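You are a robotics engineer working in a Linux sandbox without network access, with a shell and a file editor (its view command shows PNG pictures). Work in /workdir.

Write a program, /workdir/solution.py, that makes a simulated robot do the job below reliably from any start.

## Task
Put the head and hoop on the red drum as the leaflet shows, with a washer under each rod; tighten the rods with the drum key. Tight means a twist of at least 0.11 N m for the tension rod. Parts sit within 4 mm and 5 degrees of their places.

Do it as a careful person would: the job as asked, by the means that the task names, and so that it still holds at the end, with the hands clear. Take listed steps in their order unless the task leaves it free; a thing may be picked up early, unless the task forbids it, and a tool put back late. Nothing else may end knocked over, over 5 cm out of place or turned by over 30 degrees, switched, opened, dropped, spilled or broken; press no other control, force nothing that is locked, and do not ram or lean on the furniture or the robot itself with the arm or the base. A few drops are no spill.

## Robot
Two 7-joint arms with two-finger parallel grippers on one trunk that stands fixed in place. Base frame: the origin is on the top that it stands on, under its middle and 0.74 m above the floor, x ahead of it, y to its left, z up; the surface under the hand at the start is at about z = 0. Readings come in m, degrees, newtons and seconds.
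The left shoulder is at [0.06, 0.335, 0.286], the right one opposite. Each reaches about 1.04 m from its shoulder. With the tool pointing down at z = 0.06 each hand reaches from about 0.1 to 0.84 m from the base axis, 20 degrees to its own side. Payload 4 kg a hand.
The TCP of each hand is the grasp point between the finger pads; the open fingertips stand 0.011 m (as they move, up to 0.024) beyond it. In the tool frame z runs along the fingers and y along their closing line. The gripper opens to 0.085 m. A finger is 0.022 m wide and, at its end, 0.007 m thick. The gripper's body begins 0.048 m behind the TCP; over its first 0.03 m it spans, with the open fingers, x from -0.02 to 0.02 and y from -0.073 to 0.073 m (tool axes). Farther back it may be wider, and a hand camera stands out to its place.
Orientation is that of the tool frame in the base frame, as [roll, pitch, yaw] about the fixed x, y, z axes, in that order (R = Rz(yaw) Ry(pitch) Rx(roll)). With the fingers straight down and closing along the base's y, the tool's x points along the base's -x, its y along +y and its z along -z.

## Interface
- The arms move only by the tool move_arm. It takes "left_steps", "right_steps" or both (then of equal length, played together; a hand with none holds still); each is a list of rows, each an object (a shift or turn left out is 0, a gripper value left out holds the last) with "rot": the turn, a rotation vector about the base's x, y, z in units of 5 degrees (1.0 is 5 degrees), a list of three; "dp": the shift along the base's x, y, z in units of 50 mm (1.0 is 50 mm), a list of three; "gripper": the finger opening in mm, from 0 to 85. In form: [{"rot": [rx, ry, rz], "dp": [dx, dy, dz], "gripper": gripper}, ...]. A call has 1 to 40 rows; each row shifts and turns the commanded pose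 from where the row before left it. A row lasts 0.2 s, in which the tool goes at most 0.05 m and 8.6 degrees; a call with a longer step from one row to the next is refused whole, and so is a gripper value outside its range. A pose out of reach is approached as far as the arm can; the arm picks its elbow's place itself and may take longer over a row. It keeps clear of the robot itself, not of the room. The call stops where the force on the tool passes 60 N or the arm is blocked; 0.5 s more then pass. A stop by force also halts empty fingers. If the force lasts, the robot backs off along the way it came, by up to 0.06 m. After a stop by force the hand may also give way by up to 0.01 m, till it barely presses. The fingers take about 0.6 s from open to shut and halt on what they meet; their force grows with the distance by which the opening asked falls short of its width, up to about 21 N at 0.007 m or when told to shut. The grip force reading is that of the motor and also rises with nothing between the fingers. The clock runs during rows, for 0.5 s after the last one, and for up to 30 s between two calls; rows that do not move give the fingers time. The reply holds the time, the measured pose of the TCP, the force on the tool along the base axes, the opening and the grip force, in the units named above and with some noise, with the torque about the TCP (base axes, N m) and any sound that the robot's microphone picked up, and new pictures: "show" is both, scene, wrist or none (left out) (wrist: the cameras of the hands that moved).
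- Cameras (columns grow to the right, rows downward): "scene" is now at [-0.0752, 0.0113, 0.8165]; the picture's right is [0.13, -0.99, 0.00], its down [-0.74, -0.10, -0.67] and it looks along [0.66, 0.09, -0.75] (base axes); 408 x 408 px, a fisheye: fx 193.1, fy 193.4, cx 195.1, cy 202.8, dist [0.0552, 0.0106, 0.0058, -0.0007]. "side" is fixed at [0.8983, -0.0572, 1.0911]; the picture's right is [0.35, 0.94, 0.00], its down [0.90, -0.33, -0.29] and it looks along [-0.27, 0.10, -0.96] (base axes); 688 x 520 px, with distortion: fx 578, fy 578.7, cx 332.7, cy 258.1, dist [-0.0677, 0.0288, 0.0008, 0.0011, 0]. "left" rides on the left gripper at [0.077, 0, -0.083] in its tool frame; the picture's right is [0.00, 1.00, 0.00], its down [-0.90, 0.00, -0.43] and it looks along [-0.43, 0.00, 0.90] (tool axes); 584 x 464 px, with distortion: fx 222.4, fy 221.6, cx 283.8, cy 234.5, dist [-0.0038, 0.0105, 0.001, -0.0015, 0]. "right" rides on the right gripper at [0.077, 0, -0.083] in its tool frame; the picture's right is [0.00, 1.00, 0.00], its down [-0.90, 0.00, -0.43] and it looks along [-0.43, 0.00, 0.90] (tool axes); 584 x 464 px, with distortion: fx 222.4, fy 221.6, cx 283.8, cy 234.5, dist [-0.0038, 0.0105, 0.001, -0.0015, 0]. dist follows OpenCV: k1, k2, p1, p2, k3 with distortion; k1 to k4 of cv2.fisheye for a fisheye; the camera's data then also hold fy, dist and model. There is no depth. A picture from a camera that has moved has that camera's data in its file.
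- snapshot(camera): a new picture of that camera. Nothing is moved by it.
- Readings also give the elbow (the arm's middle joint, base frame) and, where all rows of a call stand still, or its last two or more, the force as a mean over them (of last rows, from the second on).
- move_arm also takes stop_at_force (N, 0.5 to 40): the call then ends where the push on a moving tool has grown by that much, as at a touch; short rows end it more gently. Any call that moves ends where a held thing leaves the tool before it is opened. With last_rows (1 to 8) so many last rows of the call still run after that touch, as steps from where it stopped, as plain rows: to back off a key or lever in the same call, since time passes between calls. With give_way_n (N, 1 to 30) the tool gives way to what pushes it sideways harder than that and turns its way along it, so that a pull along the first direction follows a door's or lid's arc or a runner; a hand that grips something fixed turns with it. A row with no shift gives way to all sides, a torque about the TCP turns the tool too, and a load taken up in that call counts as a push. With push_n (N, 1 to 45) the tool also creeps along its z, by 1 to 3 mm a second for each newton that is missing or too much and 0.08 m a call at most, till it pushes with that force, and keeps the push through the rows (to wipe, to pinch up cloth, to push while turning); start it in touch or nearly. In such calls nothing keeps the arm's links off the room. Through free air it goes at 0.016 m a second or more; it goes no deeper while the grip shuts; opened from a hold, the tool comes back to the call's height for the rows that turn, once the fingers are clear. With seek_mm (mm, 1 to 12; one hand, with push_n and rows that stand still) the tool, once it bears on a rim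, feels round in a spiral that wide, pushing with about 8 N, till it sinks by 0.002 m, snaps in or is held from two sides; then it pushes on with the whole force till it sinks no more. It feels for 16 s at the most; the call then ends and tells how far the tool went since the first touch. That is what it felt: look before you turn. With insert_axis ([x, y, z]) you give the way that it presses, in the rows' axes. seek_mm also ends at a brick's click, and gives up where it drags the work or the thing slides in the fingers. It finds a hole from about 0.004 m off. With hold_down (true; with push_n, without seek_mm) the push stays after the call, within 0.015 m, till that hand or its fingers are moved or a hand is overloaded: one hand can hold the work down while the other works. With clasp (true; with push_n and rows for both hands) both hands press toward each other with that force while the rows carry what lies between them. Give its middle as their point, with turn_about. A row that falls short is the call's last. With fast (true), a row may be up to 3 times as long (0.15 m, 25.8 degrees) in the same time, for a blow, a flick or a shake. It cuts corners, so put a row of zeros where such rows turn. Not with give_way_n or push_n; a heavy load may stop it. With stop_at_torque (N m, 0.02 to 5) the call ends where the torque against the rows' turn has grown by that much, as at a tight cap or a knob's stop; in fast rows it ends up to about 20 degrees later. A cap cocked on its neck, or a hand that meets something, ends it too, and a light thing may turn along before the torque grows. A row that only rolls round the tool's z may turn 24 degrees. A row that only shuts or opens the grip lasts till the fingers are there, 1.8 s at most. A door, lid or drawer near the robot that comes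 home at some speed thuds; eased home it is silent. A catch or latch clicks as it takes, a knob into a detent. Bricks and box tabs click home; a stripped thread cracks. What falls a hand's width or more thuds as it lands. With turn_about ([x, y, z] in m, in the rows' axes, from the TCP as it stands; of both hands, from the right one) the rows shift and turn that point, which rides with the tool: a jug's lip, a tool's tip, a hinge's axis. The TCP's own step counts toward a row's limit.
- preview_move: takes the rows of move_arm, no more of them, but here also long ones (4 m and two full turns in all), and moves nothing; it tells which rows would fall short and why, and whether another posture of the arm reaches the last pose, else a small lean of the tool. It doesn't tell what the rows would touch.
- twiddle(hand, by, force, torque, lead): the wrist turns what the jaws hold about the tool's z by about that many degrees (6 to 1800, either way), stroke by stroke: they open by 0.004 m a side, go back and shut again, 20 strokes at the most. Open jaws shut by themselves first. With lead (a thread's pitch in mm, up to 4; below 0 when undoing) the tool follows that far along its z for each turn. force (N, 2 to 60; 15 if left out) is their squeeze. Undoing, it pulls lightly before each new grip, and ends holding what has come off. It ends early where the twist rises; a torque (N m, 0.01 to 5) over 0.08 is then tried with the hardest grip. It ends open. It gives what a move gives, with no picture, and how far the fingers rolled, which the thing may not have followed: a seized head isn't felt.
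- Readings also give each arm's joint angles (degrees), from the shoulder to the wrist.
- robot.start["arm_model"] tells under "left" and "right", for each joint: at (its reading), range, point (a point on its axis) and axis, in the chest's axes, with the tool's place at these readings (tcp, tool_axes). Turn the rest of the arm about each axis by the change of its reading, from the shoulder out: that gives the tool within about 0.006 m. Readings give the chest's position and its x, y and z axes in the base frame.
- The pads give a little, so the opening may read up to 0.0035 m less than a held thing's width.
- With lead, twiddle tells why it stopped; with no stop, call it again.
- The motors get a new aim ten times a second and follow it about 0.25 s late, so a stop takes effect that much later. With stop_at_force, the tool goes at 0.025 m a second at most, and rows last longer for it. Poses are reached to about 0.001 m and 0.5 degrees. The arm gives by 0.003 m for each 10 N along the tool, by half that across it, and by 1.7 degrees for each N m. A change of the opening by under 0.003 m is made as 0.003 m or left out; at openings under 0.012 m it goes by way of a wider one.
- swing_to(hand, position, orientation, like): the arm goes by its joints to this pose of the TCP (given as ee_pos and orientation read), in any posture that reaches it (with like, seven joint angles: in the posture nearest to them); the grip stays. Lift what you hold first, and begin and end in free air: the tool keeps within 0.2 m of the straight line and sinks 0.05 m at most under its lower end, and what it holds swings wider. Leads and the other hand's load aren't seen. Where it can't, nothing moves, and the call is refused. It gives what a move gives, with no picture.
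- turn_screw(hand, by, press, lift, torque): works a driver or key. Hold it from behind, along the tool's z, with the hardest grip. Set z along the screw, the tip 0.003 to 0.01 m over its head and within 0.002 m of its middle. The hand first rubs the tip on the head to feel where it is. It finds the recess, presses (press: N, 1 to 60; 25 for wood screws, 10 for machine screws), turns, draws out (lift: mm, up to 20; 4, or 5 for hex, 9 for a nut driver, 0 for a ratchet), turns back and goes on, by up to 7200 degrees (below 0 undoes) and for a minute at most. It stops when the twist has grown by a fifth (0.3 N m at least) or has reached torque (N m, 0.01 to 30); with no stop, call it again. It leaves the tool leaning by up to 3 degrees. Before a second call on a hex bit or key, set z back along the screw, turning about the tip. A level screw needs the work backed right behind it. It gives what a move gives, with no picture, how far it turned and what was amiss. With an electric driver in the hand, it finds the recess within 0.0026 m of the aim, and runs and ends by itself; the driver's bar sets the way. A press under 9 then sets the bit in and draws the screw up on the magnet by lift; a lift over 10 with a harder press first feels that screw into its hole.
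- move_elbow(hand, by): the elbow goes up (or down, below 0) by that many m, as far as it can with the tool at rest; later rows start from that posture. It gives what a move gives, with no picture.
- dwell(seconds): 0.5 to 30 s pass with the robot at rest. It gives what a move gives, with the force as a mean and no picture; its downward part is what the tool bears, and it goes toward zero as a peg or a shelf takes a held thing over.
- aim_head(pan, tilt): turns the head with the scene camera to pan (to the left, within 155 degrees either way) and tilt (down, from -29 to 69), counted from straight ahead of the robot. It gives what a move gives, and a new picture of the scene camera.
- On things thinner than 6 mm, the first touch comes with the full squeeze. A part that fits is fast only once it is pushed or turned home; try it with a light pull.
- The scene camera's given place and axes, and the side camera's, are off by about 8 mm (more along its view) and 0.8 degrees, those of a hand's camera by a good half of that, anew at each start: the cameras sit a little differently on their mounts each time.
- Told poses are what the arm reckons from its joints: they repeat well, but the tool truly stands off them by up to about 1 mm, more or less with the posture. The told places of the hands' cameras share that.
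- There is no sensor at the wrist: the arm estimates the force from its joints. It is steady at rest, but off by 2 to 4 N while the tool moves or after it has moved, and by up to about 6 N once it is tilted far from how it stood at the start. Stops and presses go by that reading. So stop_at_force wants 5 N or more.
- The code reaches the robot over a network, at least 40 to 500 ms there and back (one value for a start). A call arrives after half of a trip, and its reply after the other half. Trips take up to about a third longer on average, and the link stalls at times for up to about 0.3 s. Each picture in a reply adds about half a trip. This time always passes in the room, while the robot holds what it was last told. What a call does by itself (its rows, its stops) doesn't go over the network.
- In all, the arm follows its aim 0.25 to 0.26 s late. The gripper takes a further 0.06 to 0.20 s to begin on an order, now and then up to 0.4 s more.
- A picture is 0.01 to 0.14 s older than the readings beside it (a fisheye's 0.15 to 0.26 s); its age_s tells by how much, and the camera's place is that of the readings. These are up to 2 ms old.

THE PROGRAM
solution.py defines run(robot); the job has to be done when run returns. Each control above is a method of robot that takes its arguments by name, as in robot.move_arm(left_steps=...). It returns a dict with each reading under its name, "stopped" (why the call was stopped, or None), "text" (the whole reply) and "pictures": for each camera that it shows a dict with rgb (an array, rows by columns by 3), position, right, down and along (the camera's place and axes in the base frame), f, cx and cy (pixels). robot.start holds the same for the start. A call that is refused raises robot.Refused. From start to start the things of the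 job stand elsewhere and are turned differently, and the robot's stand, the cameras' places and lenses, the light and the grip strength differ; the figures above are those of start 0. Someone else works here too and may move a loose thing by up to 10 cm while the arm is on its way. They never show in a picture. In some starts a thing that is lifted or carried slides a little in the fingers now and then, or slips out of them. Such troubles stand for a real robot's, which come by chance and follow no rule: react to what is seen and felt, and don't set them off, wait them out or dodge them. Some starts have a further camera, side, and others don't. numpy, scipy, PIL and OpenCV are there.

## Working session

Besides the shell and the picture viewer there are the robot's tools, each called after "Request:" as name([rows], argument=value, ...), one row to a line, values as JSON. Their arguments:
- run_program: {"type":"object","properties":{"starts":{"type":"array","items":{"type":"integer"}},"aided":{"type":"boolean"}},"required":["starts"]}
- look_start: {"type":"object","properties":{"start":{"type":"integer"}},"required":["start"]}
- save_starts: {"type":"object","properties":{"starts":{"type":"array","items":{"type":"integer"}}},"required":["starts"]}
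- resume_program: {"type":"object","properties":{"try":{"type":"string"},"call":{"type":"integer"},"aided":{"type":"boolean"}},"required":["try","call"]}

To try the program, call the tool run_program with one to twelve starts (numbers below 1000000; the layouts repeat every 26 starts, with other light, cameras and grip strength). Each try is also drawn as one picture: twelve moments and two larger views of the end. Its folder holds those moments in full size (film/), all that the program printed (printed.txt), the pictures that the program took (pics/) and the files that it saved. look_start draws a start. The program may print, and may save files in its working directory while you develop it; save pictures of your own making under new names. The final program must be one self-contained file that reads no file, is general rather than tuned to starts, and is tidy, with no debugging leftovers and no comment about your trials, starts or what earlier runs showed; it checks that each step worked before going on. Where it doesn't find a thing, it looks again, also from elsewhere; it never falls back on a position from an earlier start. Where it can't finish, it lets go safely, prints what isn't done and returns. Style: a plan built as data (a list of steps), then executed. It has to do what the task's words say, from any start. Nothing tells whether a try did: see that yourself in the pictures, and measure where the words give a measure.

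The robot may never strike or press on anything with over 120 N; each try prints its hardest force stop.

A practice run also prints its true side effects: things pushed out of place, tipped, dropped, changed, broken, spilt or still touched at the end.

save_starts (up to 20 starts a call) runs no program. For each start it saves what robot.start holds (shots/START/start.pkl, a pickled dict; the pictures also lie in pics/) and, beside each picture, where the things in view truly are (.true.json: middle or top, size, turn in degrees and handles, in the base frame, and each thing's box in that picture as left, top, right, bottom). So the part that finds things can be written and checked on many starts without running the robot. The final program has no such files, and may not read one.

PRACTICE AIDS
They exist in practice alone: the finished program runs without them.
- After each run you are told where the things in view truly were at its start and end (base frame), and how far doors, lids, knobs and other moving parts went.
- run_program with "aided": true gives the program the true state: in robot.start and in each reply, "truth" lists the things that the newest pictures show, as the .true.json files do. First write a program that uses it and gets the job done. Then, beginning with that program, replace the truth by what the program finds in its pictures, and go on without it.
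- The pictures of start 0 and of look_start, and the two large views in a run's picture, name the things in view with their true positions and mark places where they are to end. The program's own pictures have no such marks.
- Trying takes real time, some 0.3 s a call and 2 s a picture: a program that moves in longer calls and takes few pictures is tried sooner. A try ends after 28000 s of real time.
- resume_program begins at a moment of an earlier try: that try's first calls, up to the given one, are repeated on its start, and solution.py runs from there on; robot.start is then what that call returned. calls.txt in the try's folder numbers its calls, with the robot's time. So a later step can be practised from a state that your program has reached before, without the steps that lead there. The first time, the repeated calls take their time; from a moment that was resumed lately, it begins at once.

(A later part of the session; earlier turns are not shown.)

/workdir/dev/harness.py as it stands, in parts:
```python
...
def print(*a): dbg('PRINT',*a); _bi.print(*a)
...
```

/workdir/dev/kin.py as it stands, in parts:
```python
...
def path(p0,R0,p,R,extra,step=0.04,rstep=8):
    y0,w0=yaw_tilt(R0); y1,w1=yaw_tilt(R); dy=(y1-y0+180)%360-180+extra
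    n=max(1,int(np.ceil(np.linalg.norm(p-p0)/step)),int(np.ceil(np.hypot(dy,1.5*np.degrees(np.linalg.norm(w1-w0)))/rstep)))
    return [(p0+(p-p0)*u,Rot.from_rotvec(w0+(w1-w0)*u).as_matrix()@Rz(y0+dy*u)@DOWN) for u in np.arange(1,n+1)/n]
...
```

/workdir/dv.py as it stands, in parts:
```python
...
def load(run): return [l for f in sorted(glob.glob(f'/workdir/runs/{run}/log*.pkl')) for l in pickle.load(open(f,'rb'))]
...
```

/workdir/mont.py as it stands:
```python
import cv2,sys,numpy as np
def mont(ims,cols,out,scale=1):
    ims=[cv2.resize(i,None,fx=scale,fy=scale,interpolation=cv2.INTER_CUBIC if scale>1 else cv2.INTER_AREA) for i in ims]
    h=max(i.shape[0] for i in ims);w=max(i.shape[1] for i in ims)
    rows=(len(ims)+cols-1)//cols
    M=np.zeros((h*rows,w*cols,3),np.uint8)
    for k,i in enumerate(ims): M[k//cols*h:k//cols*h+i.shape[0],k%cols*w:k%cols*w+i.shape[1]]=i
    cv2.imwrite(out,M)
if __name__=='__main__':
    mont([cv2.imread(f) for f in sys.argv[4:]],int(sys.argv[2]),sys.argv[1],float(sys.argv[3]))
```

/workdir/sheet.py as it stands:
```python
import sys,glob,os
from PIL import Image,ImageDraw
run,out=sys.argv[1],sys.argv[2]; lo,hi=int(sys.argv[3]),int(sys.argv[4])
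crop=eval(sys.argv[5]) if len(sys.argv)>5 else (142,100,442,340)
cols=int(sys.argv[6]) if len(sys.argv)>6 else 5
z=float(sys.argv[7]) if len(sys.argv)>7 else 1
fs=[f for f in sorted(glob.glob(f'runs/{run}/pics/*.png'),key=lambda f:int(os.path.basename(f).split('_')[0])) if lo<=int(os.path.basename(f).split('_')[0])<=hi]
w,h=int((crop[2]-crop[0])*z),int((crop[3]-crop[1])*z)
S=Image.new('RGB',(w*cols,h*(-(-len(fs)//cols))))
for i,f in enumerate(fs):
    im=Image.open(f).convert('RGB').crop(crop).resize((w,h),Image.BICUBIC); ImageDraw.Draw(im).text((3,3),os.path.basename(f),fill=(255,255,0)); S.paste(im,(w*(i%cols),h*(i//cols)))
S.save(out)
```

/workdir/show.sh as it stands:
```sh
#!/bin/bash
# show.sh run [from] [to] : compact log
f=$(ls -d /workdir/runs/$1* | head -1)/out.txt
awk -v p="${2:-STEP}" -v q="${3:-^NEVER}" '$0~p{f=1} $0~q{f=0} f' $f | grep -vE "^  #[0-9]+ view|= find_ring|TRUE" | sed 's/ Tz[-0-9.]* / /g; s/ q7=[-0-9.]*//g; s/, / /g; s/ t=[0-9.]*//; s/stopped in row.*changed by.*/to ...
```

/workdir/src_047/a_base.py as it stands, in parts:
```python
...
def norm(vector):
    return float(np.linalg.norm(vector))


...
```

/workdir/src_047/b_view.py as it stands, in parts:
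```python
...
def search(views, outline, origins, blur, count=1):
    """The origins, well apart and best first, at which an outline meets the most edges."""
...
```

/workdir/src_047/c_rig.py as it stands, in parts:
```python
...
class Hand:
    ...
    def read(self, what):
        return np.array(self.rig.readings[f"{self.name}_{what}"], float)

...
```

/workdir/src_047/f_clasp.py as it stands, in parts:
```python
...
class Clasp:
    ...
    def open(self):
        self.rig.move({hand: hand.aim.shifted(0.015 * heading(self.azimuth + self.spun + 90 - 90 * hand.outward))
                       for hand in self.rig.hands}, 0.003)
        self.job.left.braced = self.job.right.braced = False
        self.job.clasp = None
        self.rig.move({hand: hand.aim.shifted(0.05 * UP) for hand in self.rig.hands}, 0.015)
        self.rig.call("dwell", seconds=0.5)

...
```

Request:
resume_program(try="047_start70", call=200, aided=true)

```text
start 70: the program ran to its end; ended at 387 s after 4 calls; force stops 0; side effects: tom rod0 is still touched; picture: runs/050_start70/film.png
truly, at the start (base frame, m): drum shell middle [0.524, -0.066, 0.05], turned -178.0 degrees; drum head middle [0.56, -0.295, 0.069], turned 90.0 degrees; drum hoop middle [0.554, 0.322, 0.015], turned -156.0 degrees; sleeved washer middle [0.694, -0.17, 0.033], turned 90.0 degrees; sleeved washer middle [0.694, -0.132, 0.033], turned 90.0 degrees; sleeved washer middle [0.694, -0.094, 0.033], turned 90.0 degrees; sleeved washer middle [0.694, -0.056, 0.033], turned 90.0 degrees; tension rod middle [0.694, -0.018, 0.03], turned 90.0 degrees; tension rod middle [0.694, 0.02, 0.03], turned 90.0 degrees; tension rod middle [0.694, 0.058, 0.03], turned 90.0 degrees; tension rod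 middle [0.694, 0.096, 0.03], turned 90.0 degrees; leaflet middle [0.221, -0.022, 0.133], turned 102.0 degrees; drum key middle [0.694, 0.145, 0.05], turned -180.0 degrees
truly, at the end (base frame, m): drum shell middle [0.524, -0.064, 0.05], turned -178.0 degrees; drum head middle [0.524, -0.064, 0.093], turned 75.0 degrees; drum hoop middle [0.523, -0.065, 0.098], turned -178.0 degrees; sleeved washer middle [0.607, 0.025, 0.097], turned 138.0 degrees; sleeved washer middle [0.434, 0.018, 0.097], turned -132.0 degrees; sleeved washer middle [0.613, -0.147, 0.097], turned 47.0 degrees; tension rod middle [0.607, 0.025, 0.092], turned 137.0 degrees; tension rod middle [0.694, 0.02, 0.03], turned 90.0 degrees; tension rod middle [0.694, 0.058, 0.03], turned 90.0 degrees; tension rod middle [0.694, 0.096, 0.03], turned 90.0 degrees; drum key middle [0.694, 0.145, 0.05], turned -180.0 degrees; yellow patch lead middle [0.415, 0.532, 0.004]; yellow patch plug middle [0.276, 0.508, 0.008], turned -90.0 degrees; green patch lead middle [0.415, 0.625, 0.004]; yellow patch plug middle [0.276, 0.556, 0.008], turned -90.0 degrees; green patch plug middle [0.276, 0.601, 0.008], turned -90.0 degrees
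left [0.4517, 0.4195, 0.2823] [179.9, -0.1, -0.4] [1.8, 0.2, 0.8] 0.0403 [0.1539, 0.394, 0.691]
right [0.6069, 0.0238, 0.1361] [-179.7, -10.1, 46.7] [0.3, 2.4, -2.6] 0.0052 [0.3561, -0.2131, 0.5611]
drum shell [0.525, -0.065, 0.05] y-178.0 t0
drum head [0.524, -0.064, 0.093] y75.0 t0
drum hoop [0.524, -0.065, 0.098] y-178.0 t0
sleeved washer [0.607, 0.024, 0.097] y141.0 t0
sleeved washer [0.434, 0.018, 0.097] y-132.0 t0
sleeved washer [0.441, -0.154, 0.097] y-43.0 t0
sleeved washer [0.613, -0.148, 0.097] y47.0 t0
tension rod [0.606, 0.025, 0.092] y137.0 t0
drum shell [0.525, -0.064, 0.05] y-178.0 t0
drum hoop [0.523, -0.065, 0.098] y-178.0 t0
sleeved washer [0.607, 0.025, 0.097] y138.0 t0
sleeved washer [0.613, -0.147, 0.097] y47.0 t0
tension rod [0.607, 0.025, 0.092] y137.0 t0
drum shell [0.524, -0.064, 0.05] y-178.0 t0
```

Request:
resume_program(try="047_start70", call=210, aided=true)

```text
start 70: the program ran to its end; ended at 400 s after 4 calls; force stops 0; side effects: tom rod0 is still touched; picture: runs/051_start70/film.png
truly, at the start (base frame, m): drum shell middle [0.524, -0.066, 0.05], turned -178.0 degrees; drum head middle [0.56, -0.295, 0.069], turned 90.0 degrees; drum hoop middle [0.554, 0.322, 0.015], turned -156.0 degrees; sleeved washer middle [0.694, -0.17, 0.033], turned 90.0 degrees; sleeved washer middle [0.694, -0.132, 0.033], turned 90.0 degrees; sleeved washer middle [0.694, -0.094, 0.033], turned 90.0 degrees; sleeved washer middle [0.694, -0.056, 0.033], turned 90.0 degrees; tension rod middle [0.694, -0.018, 0.03], turned 90.0 degrees; tension rod middle [0.694, 0.02, 0.03], turned 90.0 degrees; tension rod middle [0.694, 0.058, 0.03], turned 90.0 degrees; tension rod middle [0.694, 0.096, 0.03], turned 90.0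 degrees; leaflet middle [0.221, -0.022, 0.133], turned 102.0 degrees; drum key middle [0.694, 0.145, 0.05], turned -180.0 degrees
truly, at the end (base frame, m): drum shell middle [0.528, -0.064, 0.05], turned -177.0 degrees; drum head middle [0.527, -0.065, 0.093], turned 77.0 degrees; drum hoop middle [0.528, -0.066, 0.098], turned -176.0 degrees; sleeved washer middle [0.609, 0.026, 0.097], turned 140.0 degrees; sleeved washer middle [0.437, 0.016, 0.097], turned -167.0 degrees; sleeved washer middle [0.624, 0.04, 0.007], turned 89.0 degrees; tension rod middle [0.609, 0.027, 0.09], turned 138.0 degrees; tension rod middle [0.694, 0.02, 0.03], turned 90.0 degrees; tension rod middle [0.694, 0.058, 0.03], turned 90.0 degrees; tension rod middle [0.694, 0.096, 0.03], turned 90.0 degrees; drum key middle [0.694, 0.145, 0.05], turned -180.0 degrees; yellow patch lead middle [0.415, 0.532, 0.004]; yellow patch plug middle [0.276, 0.508, 0.008], turned -90.0 degrees; green patch lead middle [0.415, 0.625, 0.004]; yellow patch plug middle [0.276, 0.556, 0.008], turned -90.0 degrees; green patch plug middle [0.276, 0.601, 0.008], turned -90.0 degrees
left [0.4516, 0.4195, 0.2824] [179.9, -0.1, -0.4] [1.4, 0.4, 0.7] 0.0403 [0.1539, 0.394, 0.691]
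right [0.6069, 0.0247, 0.1357] [178.6, -12.5, 47.8] [1.7, 4.1, -0.4] 0.0052 [0.3481, -0.2141, 0.5701]
drum shell [0.528, -0.064, 0.05] y-177.0 t0
drum head [0.527, -0.065, 0.093] y77.0 t0
drum hoop [0.528, -0.066, 0.098] y-176.0 t0
sleeved washer [0.609, 0.026, 0.097] y140.0 t0
sleeved washer [0.437, 0.016, 0.097] y-167.0 t0
sleeved washer [0.624, 0.04, 0.007] y89.0 t90
tension rod [0.609, 0.027, 0.09] y138.0 t0
```

Request:
resume_program(try="047_start70", call=206, aided=true)

```text
start 70: the program ran to its end; ended at 394 s after 4 calls; force stops 0; side effects: tom rod0 is still touched; picture: runs/052_start70/film.png
truly, at the start (base frame, m): drum shell middle [0.524, -0.066, 0.05], turned -178.0 degrees; drum head middle [0.56, -0.295, 0.069], turned 90.0 degrees; drum hoop middle [0.554, 0.322, 0.015], turned -156.0 degrees; sleeved washer middle [0.694, -0.17, 0.033], turned 90.0 degrees; sleeved washer middle [0.694, -0.132, 0.033], turned 90.0 degrees; sleeved washer middle [0.694, -0.094, 0.033], turned 90.0 degrees; sleeved washer middle [0.694, -0.056, 0.033], turned 90.0 degrees; tension rod middle [0.694, -0.018, 0.03], turned 90.0 degrees; tension rod middle [0.694, 0.02, 0.03], turned 90.0 degrees; tension rod middle [0.694, 0.058, 0.03], turned 90.0 degrees; tension rod middle [0.694, 0.096, 0.03], turned 90.0 degrees; leaflet middle [0.221, -0.022, 0.133], turned 102.0 degrees; drum key middle [0.694, 0.145, 0.05], turned -180.0 degrees
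truly, at the end (base frame, m): drum shell middle [0.529, -0.065, 0.05], turned -177.0 degrees; drum head middle [0.528, -0.066, 0.093], turned 76.0 degrees; drum hoop middle [0.527, -0.066, 0.098], turned -176.0 degrees; sleeved washer middle [0.607, 0.025, 0.097], turned 139.0 degrees; sleeved washer middle [0.436, 0.015, 0.097], turned -167.0 degrees; sleeved washer middle [0.624, 0.04, 0.007], turned 89.0 degrees; tension rod middle [0.607, 0.025, 0.092], turned 137.0 degrees; tension rod middle [0.694, 0.02, 0.03], turned 90.0 degrees; tension rod middle [0.694, 0.058, 0.03], turned 90.0 degrees; tension rod middle [0.694, 0.096, 0.03], turned 90.0 degrees; drum key middle [0.694, 0.145, 0.05], turned -180.0 degrees; yellow patch lead middle [0.415, 0.532, 0.004]; yellow patch plug middle [0.276, 0.508, 0.008], turned -90.0 degrees; green patch lead middle [0.415, 0.625, 0.004]; yellow patch plug middle [0.276, 0.556, 0.008], turned -90.0 degrees; green patch plug middle [0.276, 0.601, 0.008], turned -90.0 degrees
left [0.4516, 0.4195, 0.2823] [179.9, -0.1, -0.4] [1.5, 0.5, 0.6] 0.0403 [0.1539, 0.394, 0.691]
right [0.6056, 0.0232, 0.1383] [-179.9, -10.1, 47.0] [-1.1, -0.1, -2.1] 0.0052 [0.3541, -0.2131, 0.5631]
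drum shell [0.529, -0.065, 0.05] y-177.0 t0
drum head [0.528, -0.066, 0.093] y76.0 t0
drum hoop [0.527, -0.066, 0.098] y-176.0 t0
sleeved washer [0.607, 0.025, 0.097] y139.0 t0
sleeved washer [0.436, 0.015, 0.097] y-167.0 t0
sleeved washer [0.624, 0.04, 0.007] y89.0 t90
tension rod [0.607, 0.025, 0.092] y137.0 t1
```

Request:
resume_program(try="047_start70", call=207, aided=true)

```text
start 70: the program ran to its end; ended at 395 s after 4 calls; force stops 0; side effects: tom rod0 is still touched; picture: runs/053_start70/film.png
truly, at the start (base frame, m): drum shell middle [0.524, -0.066, 0.05], turned -178.0 degrees; drum head middle [0.56, -0.295, 0.069], turned 90.0 degrees; drum hoop middle [0.554, 0.322, 0.015], turned -156.0 degrees; sleeved washer middle [0.694, -0.17, 0.033], turned 90.0 degrees; sleeved washer middle [0.694, -0.132, 0.033], turned 90.0 degrees; sleeved washer middle [0.694, -0.094, 0.033], turned 90.0 degrees; sleeved washer middle [0.694, -0.056, 0.033], turned 90.0 degrees; tension rod middle [0.694, -0.018, 0.03], turned 90.0 degrees; tension rod middle [0.694, 0.02, 0.03], turned 90.0 degrees; tension rod middle [0.694, 0.058, 0.03], turned 90.0 degrees; tension rod middle [0.694, 0.096, 0.03], turned 90.0 degrees; leaflet middle [0.221, -0.022, 0.133], turned 102.0 degrees; drum key middle [0.694, 0.145, 0.05], turned -180.0 degrees
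truly, at the end (base frame, m): drum shell middle [0.529, -0.065, 0.05], turned -177.0 degrees; drum head middle [0.528, -0.066, 0.093], turned 76.0 degrees; drum hoop middle [0.527, -0.066, 0.098], turned -176.0 degrees; sleeved washer middle [0.608, 0.025, 0.098], turned 139.0 degrees; sleeved washer middle [0.436, 0.015, 0.097], turned -167.0 degrees; sleeved washer middle [0.624, 0.04, 0.007], turned 89.0 degrees; tension rod middle [0.608, 0.024, 0.098], turned 137.0 degrees; tension rod middle [0.694, 0.02, 0.03], turned 90.0 degrees; tension rod middle [0.694, 0.058, 0.03], turned 90.0 degrees; tension rod middle [0.694, 0.096, 0.03], turned 90.0 degrees; drum key middle [0.694, 0.145, 0.05], turned -180.0 degrees; yellow patch lead middle [0.415, 0.532, 0.004]; yellow patch plug middle [0.276, 0.508, 0.008], turned -90.0 degrees; green patch lead middle [0.415, 0.625, 0.004]; yellow patch plug middle [0.276, 0.556, 0.008], turned -90.0 degrees; green patch plug middle [0.276, 0.601, 0.008], turned -90.0 degrees
left [0.4516, 0.4195, 0.2823] [179.9, -0.1, -0.4] [1.5, 0.5, 0.7] 0.0403 [0.1539, 0.394, 0.691]
right [0.6066, 0.0229, 0.1441] [180.0, -10.1, 47.0] [-0.3, 0.0, -3.0] 0.0052 [0.3531, -0.2131, 0.5641]
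drum shell [0.529, -0.065, 0.05] y-177.0 t0
drum head [0.528, -0.066, 0.093] y76.0 t0
drum hoop [0.527, -0.066, 0.098] y-176.0 t0
sleeved washer [0.608, 0.025, 0.098] y139.0 t1
sleeved washer [0.436, 0.015, 0.097] y-167.0 t0
sleeved washer [0.624, 0.04, 0.007] y89.0 t90
tension rod [0.608, 0.024, 0.098] y137.0 t1
```

Request:
resume_program(try="047_start70", call=203, aided=true)

```text
start 70: the program ran to its end; ended at 391 s after 4 calls; force stops 0; side effects: tom rod0 is still touched; picture: runs/054_start70/film.png
truly, at the start (base frame, m): drum shell middle [0.524, -0.066, 0.05], turned -178.0 degrees; drum head middle [0.56, -0.295, 0.069], turned 90.0 degrees; drum hoop middle [0.554, 0.322, 0.015], turned -156.0 degrees; sleeved washer middle [0.694, -0.17, 0.033], turned 90.0 degrees; sleeved washer middle [0.694, -0.132, 0.033], turned 90.0 degrees; sleeved washer middle [0.694, -0.094, 0.033], turned 90.0 degrees; sleeved washer middle [0.694, -0.056, 0.033], turned 90.0 degrees; tension rod middle [0.694, -0.018, 0.03], turned 90.0 degrees; tension rod middle [0.694, 0.02, 0.03], turned 90.0 degrees; tension rod middle [0.694, 0.058, 0.03], turned 90.0 degrees; tension rod middle [0.694, 0.096, 0.03], turned 90.0 degrees; leaflet middle [0.221, -0.022, 0.133], turned 102.0 degrees; drum key middle [0.694, 0.145, 0.05], turned -180.0 degrees
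truly, at the end (base frame, m): drum shell middle [0.529, -0.065, 0.05], turned -177.0 degrees; drum head middle [0.529, -0.065, 0.093], turned 76.0 degrees; drum hoop middle [0.528, -0.066, 0.098], turned -176.0 degrees; sleeved washer middle [0.608, 0.025, 0.097], turned 138.0 degrees; sleeved washer middle [0.436, 0.015, 0.097], turned -167.0 degrees; sleeved washer middle [0.624, 0.04, 0.007], turned 89.0 degrees; tension rod middle [0.608, 0.024, 0.092], turned 137.0 degrees; tension rod middle [0.694, 0.02, 0.03], turned 90.0 degrees; tension rod middle [0.694, 0.058, 0.03], turned 90.0 degrees; tension rod middle [0.694, 0.096, 0.03], turned 90.0 degrees; drum key middle [0.694, 0.145, 0.05], turned -180.0 degrees; yellow patch lead middle [0.415, 0.532, 0.004]; yellow patch plug middle [0.276, 0.508, 0.008], turned -90.0 degrees; green patch lead middle [0.415, 0.625, 0.004]; yellow patch plug middle [0.276, 0.556, 0.008], turned -90.0 degrees; green patch plug middle [0.276, 0.601, 0.008], turned -90.0 degrees
left [0.4517, 0.4195, 0.2823] [179.9, -0.1, -0.4] [1.5, 0.5, 0.7] 0.0403 [0.1539, 0.394, 0.691]
right [0.6062, 0.0232, 0.1383] [180.0, -10.2, 47.0] [-0.2, 1.4, -2.8] 0.0052 [0.3541, -0.2131, 0.5631]
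drum shell [0.529, -0.065, 0.05] y-177.0 t0
drum head [0.529, -0.065, 0.093] y76.0 t0
drum hoop [0.528, -0.066, 0.098] y-176.0 t0
sleeved washer [0.608, 0.025, 0.097] y139.0 t0
sleeved washer [0.436, 0.015, 0.097] y-167.0 t0
sleeved washer [0.624, 0.04, 0.007] y89.0 t90
tension rod [0.608, 0.024, 0.092] y137.0 t1
```

Request:
resume_program(try="047_start70", call=199, aided=true)

```text
start 70: the program ran to its end; ended at 385 s after 4 calls; force stops 0; side effects: tom rod0 is still touched; picture: runs/055_start70/film.png
truly, at the start (base frame, m): drum shell middle [0.524, -0.066, 0.05], turned -178.0 degrees; drum head middle [0.56, -0.295, 0.069], turned 90.0 degrees; drum hoop middle [0.554, 0.322, 0.015], turned -156.0 degrees; sleeved washer middle [0.694, -0.17, 0.033], turned 90.0 degrees; sleeved washer middle [0.694, -0.132, 0.033], turned 90.0 degrees; sleeved washer middle [0.694, -0.094, 0.033], turned 90.0 degrees; sleeved washer middle [0.694, -0.056, 0.033], turned 90.0 degrees; tension rod middle [0.694, -0.018, 0.03], turned 90.0 degrees; tension rod middle [0.694, 0.02, 0.03], turned 90.0 degrees; tension rod middle [0.694, 0.058, 0.03], turned 90.0 degrees; tension rod middle [0.694, 0.096, 0.03], turned 90.0 degrees; leaflet middle [0.221, -0.022, 0.133], turned 102.0 degrees; drum key middle [0.694, 0.145, 0.05], turned -180.0 degrees
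truly, at the end (base frame, m): drum shell middle [0.524, -0.066, 0.05], turned -178.0 degrees; drum head middle [0.524, -0.065, 0.093], turned 75.0 degrees; drum hoop middle [0.523, -0.066, 0.098], turned -178.0 degrees; sleeved washer middle [0.607, 0.024, 0.097], turned 137.0 degrees; sleeved washer middle [0.434, 0.017, 0.097], turned -133.0 degrees; sleeved washer middle [0.612, -0.149, 0.097], turned 47.0 degrees; tension rod middle [0.607, 0.024, 0.099], turned 137.0 degrees; tension rod middle [0.694, 0.02, 0.03], turned 90.0 degrees; tension rod middle [0.694, 0.058, 0.03], turned 90.0 degrees; tension rod middle [0.694, 0.096, 0.03], turned 90.0 degrees; drum key middle [0.694, 0.145, 0.05], turned -180.0 degrees; yellow patch lead middle [0.415, 0.532, 0.004]; yellow patch plug middle [0.276, 0.508, 0.008], turned -90.0 degrees; green patch lead middle [0.415, 0.625, 0.004]; yellow patch plug middle [0.276, 0.556, 0.008], turned -90.0 degrees; green patch plug middle [0.276, 0.601, 0.008], turned -90.0 degrees
left [0.4516, 0.4195, 0.2823] [179.9, -0.1, -0.4] [1.7, 0.3, 0.8] 0.0403 [0.1539, 0.394, 0.691]
right [0.6062, 0.0236, 0.1453] [180.0, -10.0, 46.8] [-0.9, 2.1, -1.6] 0.0052 [0.3531, -0.2131, 0.5641]
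drum shell [0.524, -0.066, 0.05] y-178.0 t0
drum head [0.524, -0.065, 0.093] y75.0 t0
drum hoop [0.523, -0.066, 0.098] y-178.0 t0
sleeved washer [0.607, 0.024, 0.097] y137.0 t0
sleeved washer [0.434, 0.017, 0.097] y-133.0 t0
sleeved washer [0.44, -0.155, 0.097] y-43.0 t0
sleeved washer [0.612, -0.149, 0.097] y47.0 t0
tension rod [0.607, 0.024, 0.098] y137.0 t1
tension rod [0.607, 0.024, 0.099] y137.0 t1
```

```bash
cd /workdir && grep -h "^THREAD" runs/04[0-9]_start*/out.txt | awk '{print $3,$4,$5}' | sort | uniq -c | sort -rn | head -20; grep -h "^FIRM" runs/04[0-9]_start*/out.txt | sort | uniq -c | sort -k3 -n | tr '\n' ';'; echo; grep -l "^THREAD.*False" runs/04[0-9]_start*/out.txt; grep -h "^THREAD.*False" runs/04[0-9]_start*/out.txt | cut -c1-160 | head -40
```

```text
     95 [0.0, 0.0] True
      2 [0.0, 0.0] False
      1 [0.4, -2.5] True
      1 [-0.6, 2.4] True
      1 FIRM 0.0;     55 FIRM 0.1;     31 FIRM 0.2;      8 FIRM 0.3;      2 FIRM 0.4;      1 FIRM 1.0;      1 FIRM 1.5;      2 FIRM 2.6;      1 FIRM 2.7;      1 FIRM 4.2;
runs/040_start19/out.txt
runs/046_start54/out.txt
THREAD right [0.0, 0.0] False z61.7 [('sle', [0.581, 0.113, 0.097], 151.0, 0), ('ten', [0.581, 0.113, 0.092], 150.0, 1)]
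THREAD left [0.0, 0.0] False z61.2 [('sle', [0.422, -0.142, 0.1], -47.0, 2), ('ten', [0.422, -0.143, 0.091], -48.0, 1)]
```

```bash
cd /workdir && ls runs/047_start70/pics/0[0-4]*right.png | head -20 && python3 sheet.py 047_start70 /tmp/leaf.png 30 32 "(0,0,584,464)" 2 1.4
```

```text
runs/047_start70/pics/000_right.png
runs/047_start70/pics/005_right.png
runs/047_start70/pics/008_right.png
runs/047_start70/pics/010_right.png
runs/047_start70/pics/013_right.png
runs/047_start70/pics/015_right.png
runs/047_start70/pics/018_right.png
runs/047_start70/pics/020_right.png
runs/047_start70/pics/023_right.png
runs/047_start70/pics/025_right.png
runs/047_start70/pics/027_right.png
runs/047_start70/pics/030_right.png
runs/047_start70/pics/032_right.png
runs/047_start70/pics/035_right.png
runs/047_start70/pics/037_right.png
runs/047_start70/pics/042_right.png
```

View /tmp/leaf.png

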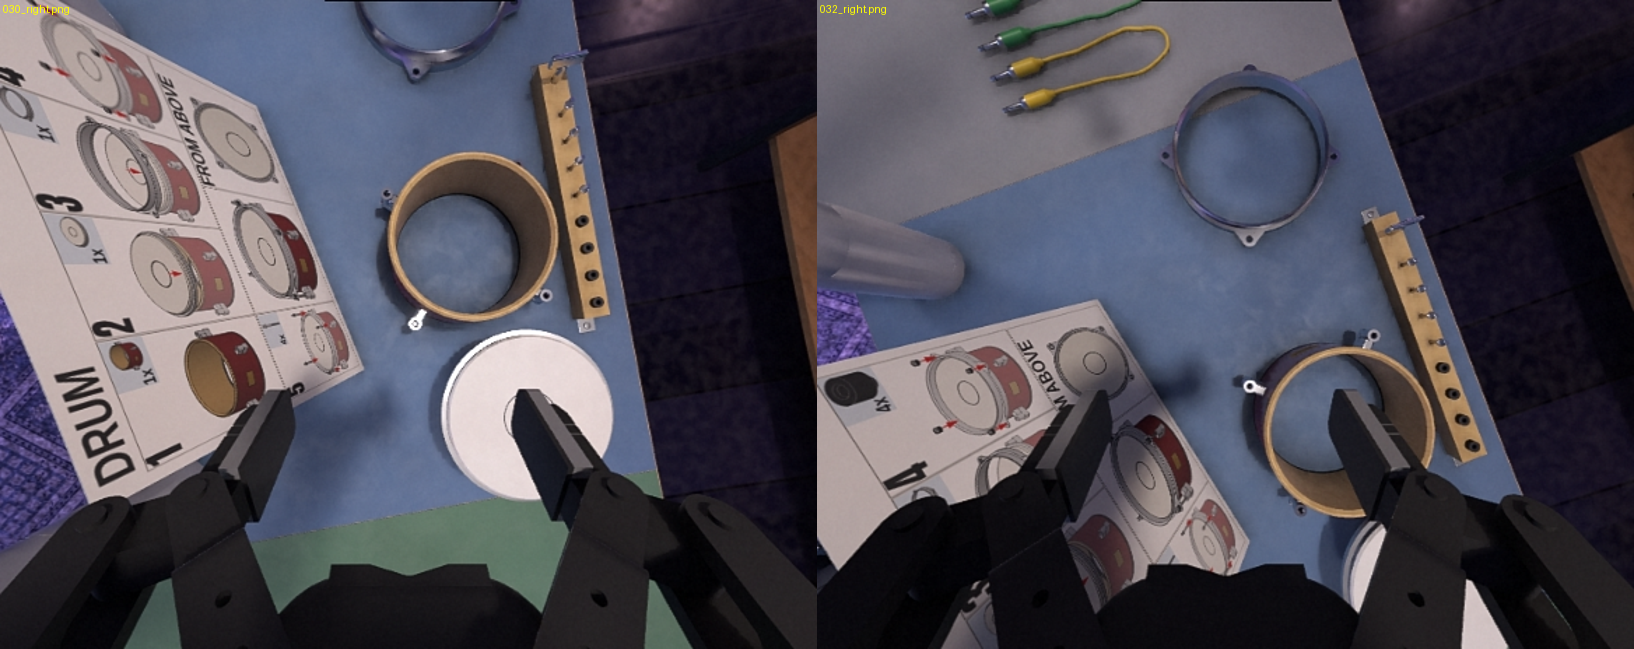

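```bash
cd /workdir && python3 - <<'E'
import glob,re
rows=[]
for f in sorted(glob.glob('runs/04[0-9]_start*/out.txt')):
    L=open(f).read().split('\n')
    for i,l in enumerate(L):
        if l.startswith('THREAD'):
            j=i-1; nf=0
            while L[j].startswith('FIRM') or nf>0:
                if L[j].startswith('FIRM'): nf=3; j-=1; continue
                nf-=1; j-=1
            m=re.search(r'\[([-\d., ]+)\] \[([-\d., ]+)\] F\[([-\d., ]+)\]',L[j]); m0=re.search(r'\[([-\d., ]+)\] \[([-\d., ]+)\] F\[([-\d., ]+)\]',L[j-1])
            if not m or not m0: continue
            p,o,F=[eval('['+x+']') for x in m.groups()]; p0,o0,F0=[eval('['+x+']') for x in m0.groups()]
            rows.append((float(re.search(r' z([\d.]+)',l).group(1)),round(p0[2]-p[2],1),round(F[2]-F0[2],1),round(((F[0]-F0[0])**2+(F[1]-F0[1])**2)**.5,1),'stop' if 'stopped' in L[j] else '-', 'False' in l,f.split('/')[1]))
for r in sorted(rows): print(*r,end=' | ')
E
echo; W=260 ./show.sh 046_start54 "STEP 11 " "STEP 15 " | grep -B14 -A12 "False" | cut -c1-200
```

```text
58.6 8.1 5.2 1.5 - False 046_start50 | 58.8 10.3 0.4 1.6 - False 046_start50 | 59.0 9.9 1.0 2.1 - False 040_start21 | 59.0 10.3 0.6 2.5 - False 040_start11 | 59.0 10.5 0.4 1.1 - False 040_start11 | 59.1 9.5 2.4 0.8 - False 040_start19 | 59.1 9.6 2.1 1.0 - False 046_start52 | 59.1 9.7 1.4 1.2 - False 046_start52 | 59.1 9.9 1.8 1.0 - False 046_start50 | 59.2 9.2 0.4 0.7 - False 040_start18 | 59.2 9.3 0.3 1.0 - False 040_start21 | 59.2 9.5 1.5 2.2 - False 046_start51 | 59.2 9.6 1.1 1.7 - False 046_start60 | 59.2 9.8 3.0 0.5 - False 040_start19 | 59.2 10.3 2.2 2.0 - False 046_start56 | 59.3 8.1 5.5 2.5 - False 046_start50 | 59.3 9.0 2.1 1.1 - False 046_start56 | 59.3 9.4 2.1 0.7 - False 046_start53 | 59.3 9.9 1.5 0.2 - False 046_start55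 | 59.3 9.9 3.4 1.3 - False 040_start19 | 59.3 10.0 2.3 2.6 - False 040_start9 | 59.3 10.1 2.6 1.4 - False 040_start18 | 59.3 10.2 1.9 1.1 - False 040_start17 | 59.3 10.2 2.2 2.6 - False 046_start59 | 59.3 10.2 2.5 2.0 - False 046_start51 | 59.3 10.3 2.7 1.8 - False 040_start13 | 59.4 8.8 1.9 2.1 - False 049_start70 | 59.4 9.1 2.0 0.9 - False 040_start19 | 59.4 9.2 3.0 1.5 - False 046_start53 | 59.4 9.4 3.0 1.1 - False 040_start17 | 59.4 9.4 3.3 1.2 - False 040_start10 | 59.4 9.5 4.0 0.8 - False 046_start57 | 59.4 9.6 6.2 0.8 - False 046_start53 | 59.4 9.7 4.5 0.6 - False 040_start9 | 59.4 10.0 1.0 1.7 stop False 046_start60 | 59.4 10.0 1.6 1.5 - False 046_start54 | 59.4 10.0 3.1 1.7 - False 040_start9 | 59.4 10.1 1.9 0.6 - False 049_start70 | 59.4 10.1 6.1 3.6 - False 040_start11 | 59.5 9.0 1.5 2.1 - False 046_start52 | 59.5 9.0 3.8 0.2 - False 040_start13 | 59.5 9.1 1.9 1.7 - False 040_start8 | 59.5 9.1 2.1 2.7 - False 046_start58 | 59.5 9.4 1.9 0.8 - False 046_start53 | 59.5 9.4 3.3 1.3 - False 040_start10 | 59.5 9.5 2.9 1.2 - False 046_start55 | 59.5 9.6 1.3 1.6 - False 040_start18 | 59.5 9.6 3.8 1.6 - False 040_start14 | 59.5 9.6 6.6 2.2 - False 046_start58 | 59.5 9.7 1.0 1.0 - False 046_start52 | 59.5 9.7 2.2 1.5 - False 040_start20 | 59.6 8.6 2.3 0.4 stop False 040_start11 | 59.6 8.9 1.8 1.8 - False 049_start63 | 59.6 9.1 2.5 0.4 - False 046_start54 | 59.6 9.1 4.0 1.0 - False 046_start61 | 59.6 9.2 2.2 4.5 - False 040_start21 | 59.6 9.3 1.8 1.6 - False 046_start59 | 59.6 9.3 2.3 0.4 - False 049_start70 | 59.6 9.3 3.3 0.4 - False 046_start51 | 59.6 9.4 0.7 1.4 - False 046_start60 | 59.6 9.4 1.0 0.5 - False 040_start18 | 59.6 9.4 2.1 3.0 stop False 046_start58 | 59.6 9.4 3.2 2.5 - False 049_start70 | 59.6 9.5 2.6 2.1 - False 040_start13 | 59.6 9.5 2.9 0.5 - False 046_start51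 | 59.6 9.5 3.8 2.2 - False 040_start20 | 59.6 9.6 2.9 1.6 - False 040_start20 | 59.6 9.6 5.1 1.4 - False 040_start8 | 59.6 9.7 3.1 1.3 - False 046_start61 | 59.6 9.9 2.7 0.9 - False 040_start21 | 59.6 10.1 5.5 1.5 - False 046_start61 | 59.6 10.2 2.9 2.2 - False 046_start59 | 59.7 9.1 1.7 2.4 - False 049_start63 | 59.7 9.2 1.9 1.3 - False 040_start13 | 59.7 9.3 2.0 1.4 - False 040_start9 | 59.7 9.3 4.2 0.6 - False 046_start57 | 59.7 9.4 2.5 2.2 - False 046_start57 | 59.7 9.5 1.1 2.9 - False 046_start57 | 59.7 9.5 3.0 2.0 - False 046_start54 | 59.7 9.5 3.6 1.5 - False 046_start59 | 59.7 9.6 2.9 0.4 - False 046_start54 | 59.8 9.0 2.1 0.3 - False 046_start55 | 59.8 9.3 2.6 3.9 - False 046_start58 | 59.8 9.3 2.9 0.4 - False 040_start10 | 59.9 9.0 3.9 1.3 - False 040_start8 | 59.9 9.6 6.3 2.5 - False 040_start17 | 60.1 8.6 1.8 3.6 - False 046_start56 | 60.1 8.6 3.0 1.2 - False 040_start17 | 60.1 9.0 1.5 1.3 stop False 040_start8 | 60.2 9.4 4.6 1.3 - False 046_start55 | 60.3 8.4 5.0 1.1 - False 046_start60 | 60.8 8.0 3.9 1.8 - False 046_start61 | 60.9 7.9 4.7 2.7 - False 040_start10 | 61.1 8.5 2.5 1.9 stop False 046_start56 | 61.2 7.5 1.1 3.5 stop False 049_start63 | 61.2 9.1 -3.5 0.8 stop True 046_start54 | 61.7 7.5 5.8 3.2 - False 049_start63 | 61.7 7.5 6.6 2.4 - True 040_start19 | 62.3 7.1 0.2 1.9 stop False 040_start20 | 
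  #229 4 l [422.7 -141.0 186.1] [179.9 -10.1 -138.4] F[-0.8 1.6 -0.9] w5.1 
  #230 3 l [422.8 -140.9 186.0] [179.8 -10.1 -138.4] F[0.1 0.1 0.2] w5.1 
  #231 19 l [423.1 -140.7 150.2] [179.8 -10.1 -138.4] F[-0.9 1.0 -0.9] w5.1 
  #232 3 l [422.7 -140.7 145.9] [179.8 -10.1 -138.4] F[-0.1 0.6 0.1] w5.1 
  #233 3 l [423.9 -141.2 145.9] [179.9 -10.1 -138.4] F[-1.2 1.0 0.0] w5.1 
  #234 6 l [423.3 -140.9 136.8] [179.8 -10.1 -138.4] F[-0.5 1.3 -3.5] w5.1 >> touch
  #235 3 l [422.3 -139.3 138.7] [179.9 -10.1 -138.4] F[-0.7 0.4 -1.0] w5.1 
  #236 3 l [425.3 -142.2 139.1] [179.7 -10.0 -138.4] F[-1.8 3.1 2.5] w5.1 
  #237 1 l [424.0 -140.8 138.5] [179.9 -10.1 -138.4] F[-1.1 0.3 -0.5] w5.1 
FIRM 4.2
  #238 3 l [422.9 -139.5 138.7] [-180.0 -10.0 -138.5] F[-1.3 0.5 0.5] w5.1 
  #239 3 l [423.4 -141.1 137.9] [179.6 -10.0 -138.5] F[-4.0 3.5 -0.8] w5.1 
  #240 1 l [423.4 -140.9 138.4] [179.9 -10.0 -138.5] F[-1.5 2.3 -0.7] w5.1 
FIRM 1.5
THREAD left [0.0 0.0] False z61.2 [('sle' [0.422 -0.142 0.1] -47.0 2) ('ten' [0.422 -0.143 0.091] -48.0 1)]
  #242 2 l [423.4 -141.1 146.1] [-180.0 -10.0 -138.5] F[-1.8 0.3 -2.0] w5.1 
  #243 3 l [425.3 -142.2 146.0] [-177.5 -9.3 -139.4] F[-2.3 2.6 0.0] w5.1 
  #244 3 l [422.8 -140.4 145.2] [-177.0 -9.1 -139.4] F[-1.6 0.1 -0.3] w5.1 
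  #245 3 l [423.1 -140.3 145.8] [-177.0 -9.1 -139.4] F[-0.2 0.3 0.8] w5.1 
  #246 6 l [422.2 -141.6 136.7] [-177.2 -9.3 -139.5] F[-0.4 0.6 3.3] w5.5 
  #247 3 l [422.1 -141.4 136.7] [-176.7 -9.3 -139.5] F[0.5 -4.8 2.1] w5.5 
  #248 3 l [422.2 -141.6 136.7] [-177.2 -9.3 -139.5] F[-3.3 0.8 2.9] w5.5 
  #249 1 l [422.2 -141.5 136.7] [-177.2 -9.3 -139.5] F[-2.6 -0.4 2.8] w5.5 
FIRM 0.2
THREAD left [-0.6 2.4] True z59.6 [('sle' [0.422 -0.143 0.097] -51.0 0) ('ten' [0.422 -0.143 0.09] -50.0 0)]
  #251 1 l [423.7 -140.2 135.0] [-177.2 -9.3 -139.5] F[-1.2 0.5 -1.4] w16.0 
  #252 3 l [422.5 -139.8 165.6] [-177.1 -9.3 -139.5] F[-1.7 1.0 -0.1] w16.0 
```

```bash
cd /workdir && grep -H "washer" runs/0[2-4]*_start*/printed.txt | grep -E ": (put|while)|:put" | cut -c1-150 | head -30; echo; grep -lE "slipped|no longer" runs/0[2-4]*_start*/printed.txt | tr '\n' ' '; echo; grep -h "slipped\|no longer" runs/04[0-7]_start*/printed.txt | sed 's/[0-9]//' | sort | uniq -c; cat dev/s14.py | head -60; cat dv.py
```

```text
runs/035_start11/printed.txt:put washer 3 on its ear: an ear of the hoop was not found
runs/035_start11/printed.txt:put rod 3 into its lug: a washer was not found on its ear
runs/035_start14/printed.txt:put rod 3 into its lug: a washer was not found on its ear
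runs/035_start17/printed.txt:put washer 3 on its ear: an ear of the hoop was not found
runs/035_start9/printed.txt:put rod 3 into its lug: a washer was not found on its ear
runs/038_start19/printed.txt:Not done: put the hoop on the head; put washer 1 on its ear; put washer 2 on its ear; put washer 3 on its ear; put washer
runs/039_start13/printed.txt:put rod 3 into its lug: a washer was not found on its ear
runs/039_start14/printed.txt:put rod 3 into its lug: a washer was not found on its ear
runs/040_start12/printed.txt:Not done: put the head on the shell; measure the left camera; put the hoop on the head; put washer 1 on its ear; put wash

runs/034_start11/printed.txt runs/034_start12/printed.txt runs/034_start13/printed.txt runs/034_start15/printed.txt runs/034_start9/printed.txt runs/035_start12/printed.txt runs/035_start13/printed.txt runs/035_start14/printed.txt runs/035_start17/printed.txt runs/035_start8/printed.txt runs/035_start9/printed.txt runs/039_start11/printed.txt runs/039_start17/printed.txt runs/040_start10/printed.txt runs/040_start11/printed.txt runs/040_start14/printed.txt runs/040_start17/printed.txt runs/040_start18/printed.txt runs/040_start19/printed.txt runs/040_start20/printed.txt runs/040_start9/printed.txt runs/043_start33/printed.txt runs/043_start36/printed.txt runs/045_start43/printed.txt runs/045_start44/printed.txt runs/045_start45/printed.txt runs/045_start46/printed.txt runs/045_start47/printed.txt runs/045_start49/printed.txt runs/046_start56/printed.txt runs/046_start58/printed.txt runs/047_start67/printed.txt runs/047_start68/printed.txt runs/047_start72/printed.txt 
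      1 back: a part slipped from the fingers
      7 key : a part slipped from the fingers
      5 put rod  into its lug: a part slipped from the fingers
      5 put rod  into its lug: the rod is no longer in the fingers
      4 put the hoop on the head: the hoop is no longer where it was
      1 put the key back: the key is no longer in the fingers
      3 rod : a part slipped from the fingers
      1 rod : the rod is no longer in the fingers
      1 run rod  down: a part slipped from the fingers
      9 run rod  down: the key is no longer in the fingers
      1 tighten rod : a part slipped from the fingers
     12 tighten rod : the key is no longer in the fingers
      1 washer : the washer is no longer in the fingers
_SLIP=[None]; _JOB=[None]
def _T(hand,names=('tension rod','drum key','sleeved washer')):
    return [t for t in (_ROBOT[0].snapshot(camera=hand.name).get('truth') or []) if t['name'] in names]
def _s(T): return [(t['name'][-3:],t['centre'],t['yaw'],t['tilt']) for t in T]
_travel0=Hand.travel
def _travel(self,goal,height=0.0,opening=None,then=()):
    job=_JOB[0]
    if _SLIP[0] and _SLIP[0][1]!='lug' and job.held is not None and job.held.hand is self and job.held.part.name==_SLIP[0][0] and job.key_on is None and job.pinch is None and norm(level(goal.at-self.aim.at))>0.065:
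        name,mode,u,a=_SLIP[0]; _SLIP[0]=None; g=job.held
        if mode=='fall':
            way=self.route(goal,height); n=int(u*(len(way)-1)); way=way[:n+4]+[way[:n+4][-1]]*3
            poses=[self.aim]+way; rows=[row(q.at-p.at,rotvec(q.axes@p.axes.T)) for p,q in zip(poses,poses[1:])]
            rows[max(n-1,0)]['gripper']=g.part.width*1000+9; self.aim=way[-1]; job.rig.call('move_arm',**{self.name+'_steps':rows})
            dbg('DROP',name,mode,n,'near',mm(way[min(n,len(way)-1)].at))
        else:
            spots=[level(job.drum.at,SKIN)+(0.02+0.055*u)*heading(a)] if mode!='table' else [level(job.drum.at)+(0.15+0.05*u)*heading(self.outward*(60+a/9))]
            side=90*self.outward
            tilt={'edge':turn(-50*heading(side+90)),'flat':turn(45*heading(side)),'table':turn(40*heading(side-90*self.outward+90*self.outward))}[mode]
            p=g.pose(spots[0],side); foot=spots[0]+({'edge':0.007}.get(mode,0.03))*UP
            if mode=='table': tilt=turn(-35*self.outward*heading(0)); p=g.pose(spots[0],0.0)
            _travel0(self,pose_with(g.tip,foot,tilt@p.axes),0.25)
            self.grip(0.04); dbg('DROP',name,mode,mm(foot)); self.rise(0.06)
        self.grip(0.0); raise Trouble('forced slip')
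    return _travel0(self,goal,height,opening,then)
Hand.travel=_travel
_aim0=Grasp.aim_at
def _aim(self,foot,side):
    _aim0(self,foot,side)
    if _SLIP[0] and _SLIP[0][1]=='lug' and _SLIP[0][0]==self.part.name:
        u=_SLIP[0][2]; _SLIP[0]=None; self.hand.rise(0.012*(u-0.5) if self.part is not ROD else 0.04*(u-0.8)); self.hand.grip(self.part.width+0.009); self.hand.rig.call('dwell',seconds=1)
        dbg('DROP',self.part.name,'lug',mm(self.foot),_s([t for t in _T(self.hand) if norm(np.array(t['centre'])-self.foot)<0.06])); raise Trouble('forced slip')
Grasp.aim_at=_aim
def _wreck(job):
    _TAG[0]='wreck'; _small()
    for h in job.rig.hands: h.look()
_ident0=identify
def identify(views,part,place):
    t0=_time.time()
    lo=max((fit_rest(views,rest,place) for rest in RESTS[part.name]),key=lambda l:sum(v.explained(l.outline(v)) for v in views))
    m=np.mean([v.edges(lo.outline(v)).mean() for v in views])
    T=[t for t in (_TRUTH[0] or []) if t['name'].endswith(part.name) and norm(np.array(t['centre'])-place)<0.05]
    dbg('IDENT',part.name,'at',mm(place),f'{m:.2f}',lo.rest.tilt,mm(lo.middle),f'h{bearing(lo.pose.axes[:,0]):.0f}','true',_s(T),f'view {len(_VIEWS)-1} {_time.time()-t0:.0f}s')
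    _VIEWS[-1]['ident']=(part.name,place,m)
    return lo if m>KNOWN_BY[part.name] else None
_pinch0=Pinch.__init__
def _pinch(self,job,loose,hands,grips,leans):
    _pinch0(self,job,loose,hands,grips,leans)
    dbg('PINCH',self.hand.name,self.grip,f'lean {norm(side_and_lean(self.tool.axes)[1]):.0f} w{self.hand.opening*1e3:.1f}')
Pinch.__init__=_pinch
_retr0=retrieve
def retrieve(job,part,hand):
    tag=_TAG[0]; _TAG[0]='retrieve'; dbg('RETRIEVE',part.name,hand.name,f'real {_time.time()-_T0:.0f}')
    try: g=_retr0(job,part,hand)
    finally: _TAG[0]=tag
    T=[t for t in _T(g.hand) if norm(np.array(t['centre'])-g.foot)<0.04]
    dbg('GOT',part.name,'foot',mm(g.foot),f'w{g.hand.opening*1e3:.1f}',_s(T),f'real {_time.time()-_T0:.0f}'); return g
def _visit(job,k): Strokes(job,k)
def _drops(job,first=0):
    rng=np.random.default_rng(int(job.drum.yaw*100)%1000)
    w=int(rng.integers(4)) if rng.random()<0.5 else -1; r=rng.permutation(4)[:2]
# offline helpers
import glob,pickle,time,numpy as np,cv2
from mont import mont
for f in sorted(glob.glob('/workdir/src/[a-y]_*.py')): exec(compile(open(f).read(),f,'exec'))
def rundir(run): return sorted(glob.glob(f'/workdir/runs/{run}*'))[0]
def load(run): return [l for f in sorted(glob.glob(f'/workdir/runs/{run}/log*.pkl')) for l in pickle.load(open(f,'rb'))]
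def mkview(l,mount=None):
    h=l['cam']; mount=l['mount'] if mount is None else mount[h] if isinstance(mount,dict) else mount
    if 'state' in l:
        s=l['state']; return View(l['pic'],Pose(np.array(s[h+'_ee_pos']),Rotation.from_euler('xyz',s[h+'_orientation'],degrees=True).as_matrix()),s[h+'_grip_width'],mount)
    return View(l['pic'],Pose(l['at'],l['axes']),l['opening'],mount)
_x=np.load('/workdir/cal0.npy'); M0={'right':_x[:6],'left':_x[6:12]}
def draw(v,outlines=(),S=2,box=None,mask=False,gamma=.8,text=None):
    im=(255*(v.rgb[...,::-1]/255)**gamma).astype(np.uint8)
    if mask: im[v.open_sight<.5]=im[v.open_sight<.5]//2+np.array([0,60,0],np.uint8)
    x0,y0,x1,y1=box or (0,0,im.shape[1],im.shape[0])
    im=cv2.copyMakeBorder(im,200,200,200,200,cv2.BORDER_CONSTANT)[y0+200:y1+200,x0+200:x1+200]
    im=cv2.resize(im,None,fx=S,fy=S,interpolation=cv2.INTER_CUBIC if S>=1 else cv2.INTER_AREA)
    for k,o in enumerate(outlines):
        for u in v.project(o[:,:3]): cv2.circle(im,tuple(np.round(((u-[x0,y0]+.5)*S-.5)*16).astype(int).tolist()),16 if S>2.5 else 10,[(0,255,0),(0,0,255),(0,255,255),(255,255,0)][k%4],-1,cv2.LINE_AA,4)
    if text: cv2.putText(im,str(text),(3,14),0,.45,(0,255,255),1)
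    return im
def box_at(v,p,r): u=np.clip(v.project(np.array(p,float)),0,[583,463]).astype(int); return (int(u[0]-r),int(u[1]-r),int(u[0]+r),int(u[1]+r))
mm=lambda x:np.round(np.array(x)*1000,2).tolist()
def tru(l,name): return [t for t in l['truth'] if t['name']==name]
```

```bash
cd /workdir && cat > t50.py <<'E'
from dv import *
import sys,os
from multiprocessing import Pool
def one(d):
    L=load(os.path.basename(d)); out=[]
    for i,l in enumerate(L):
        for name,at,yaw,got,m in l.get('fits',[]):
            if name in('bare_ear','washer_on_ear'): idx=[i-1,i]
            elif name=='washer_shape' and at[2]>0.08: idx=[i]
            else: continue
            T=[t for t in (l['truth'] or []) if t['name']=='sleeved washer' and norm(np.array(t['centre'])-at-0.003*UP)<0.008]
            out.append(dict(run=os.path.basename(d),i=i,name=name,at=at,yaw=yaw,got=got,m=m,there=bool(T),ls=[{k:v for k,v in L[j].items() if k!='truth'} for j in idx]))
    return out
if __name__=='__main__':
    ds=[d for d in sorted(glob.glob('runs/0[34]*_start*')) if glob.glob(d+'/log0.pkl') and int(os.path.basename(d)[:3])>=35]
    with Pool(6) as p: D=sum(p.map(one,ds),[])
    pickle.dump(D,open('/tmp/ears.pkl','wb'))
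    import collections; print(collections.Counter((d['name'],d['there']) for d in D))
E
nproc; python3 t50.py; ls -la /tmp/ears.pkl
```

```text
2
Counter({('bare_ear', False): 200, ('washer_shape', True): 196, ('washer_on_ear', True): 164, ('washer_shape', False): 3, ('washer_on_ear', False): 1})
-rw-r--r-- 1 agent agent 756081433 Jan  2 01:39 /tmp/ears.pkl
```

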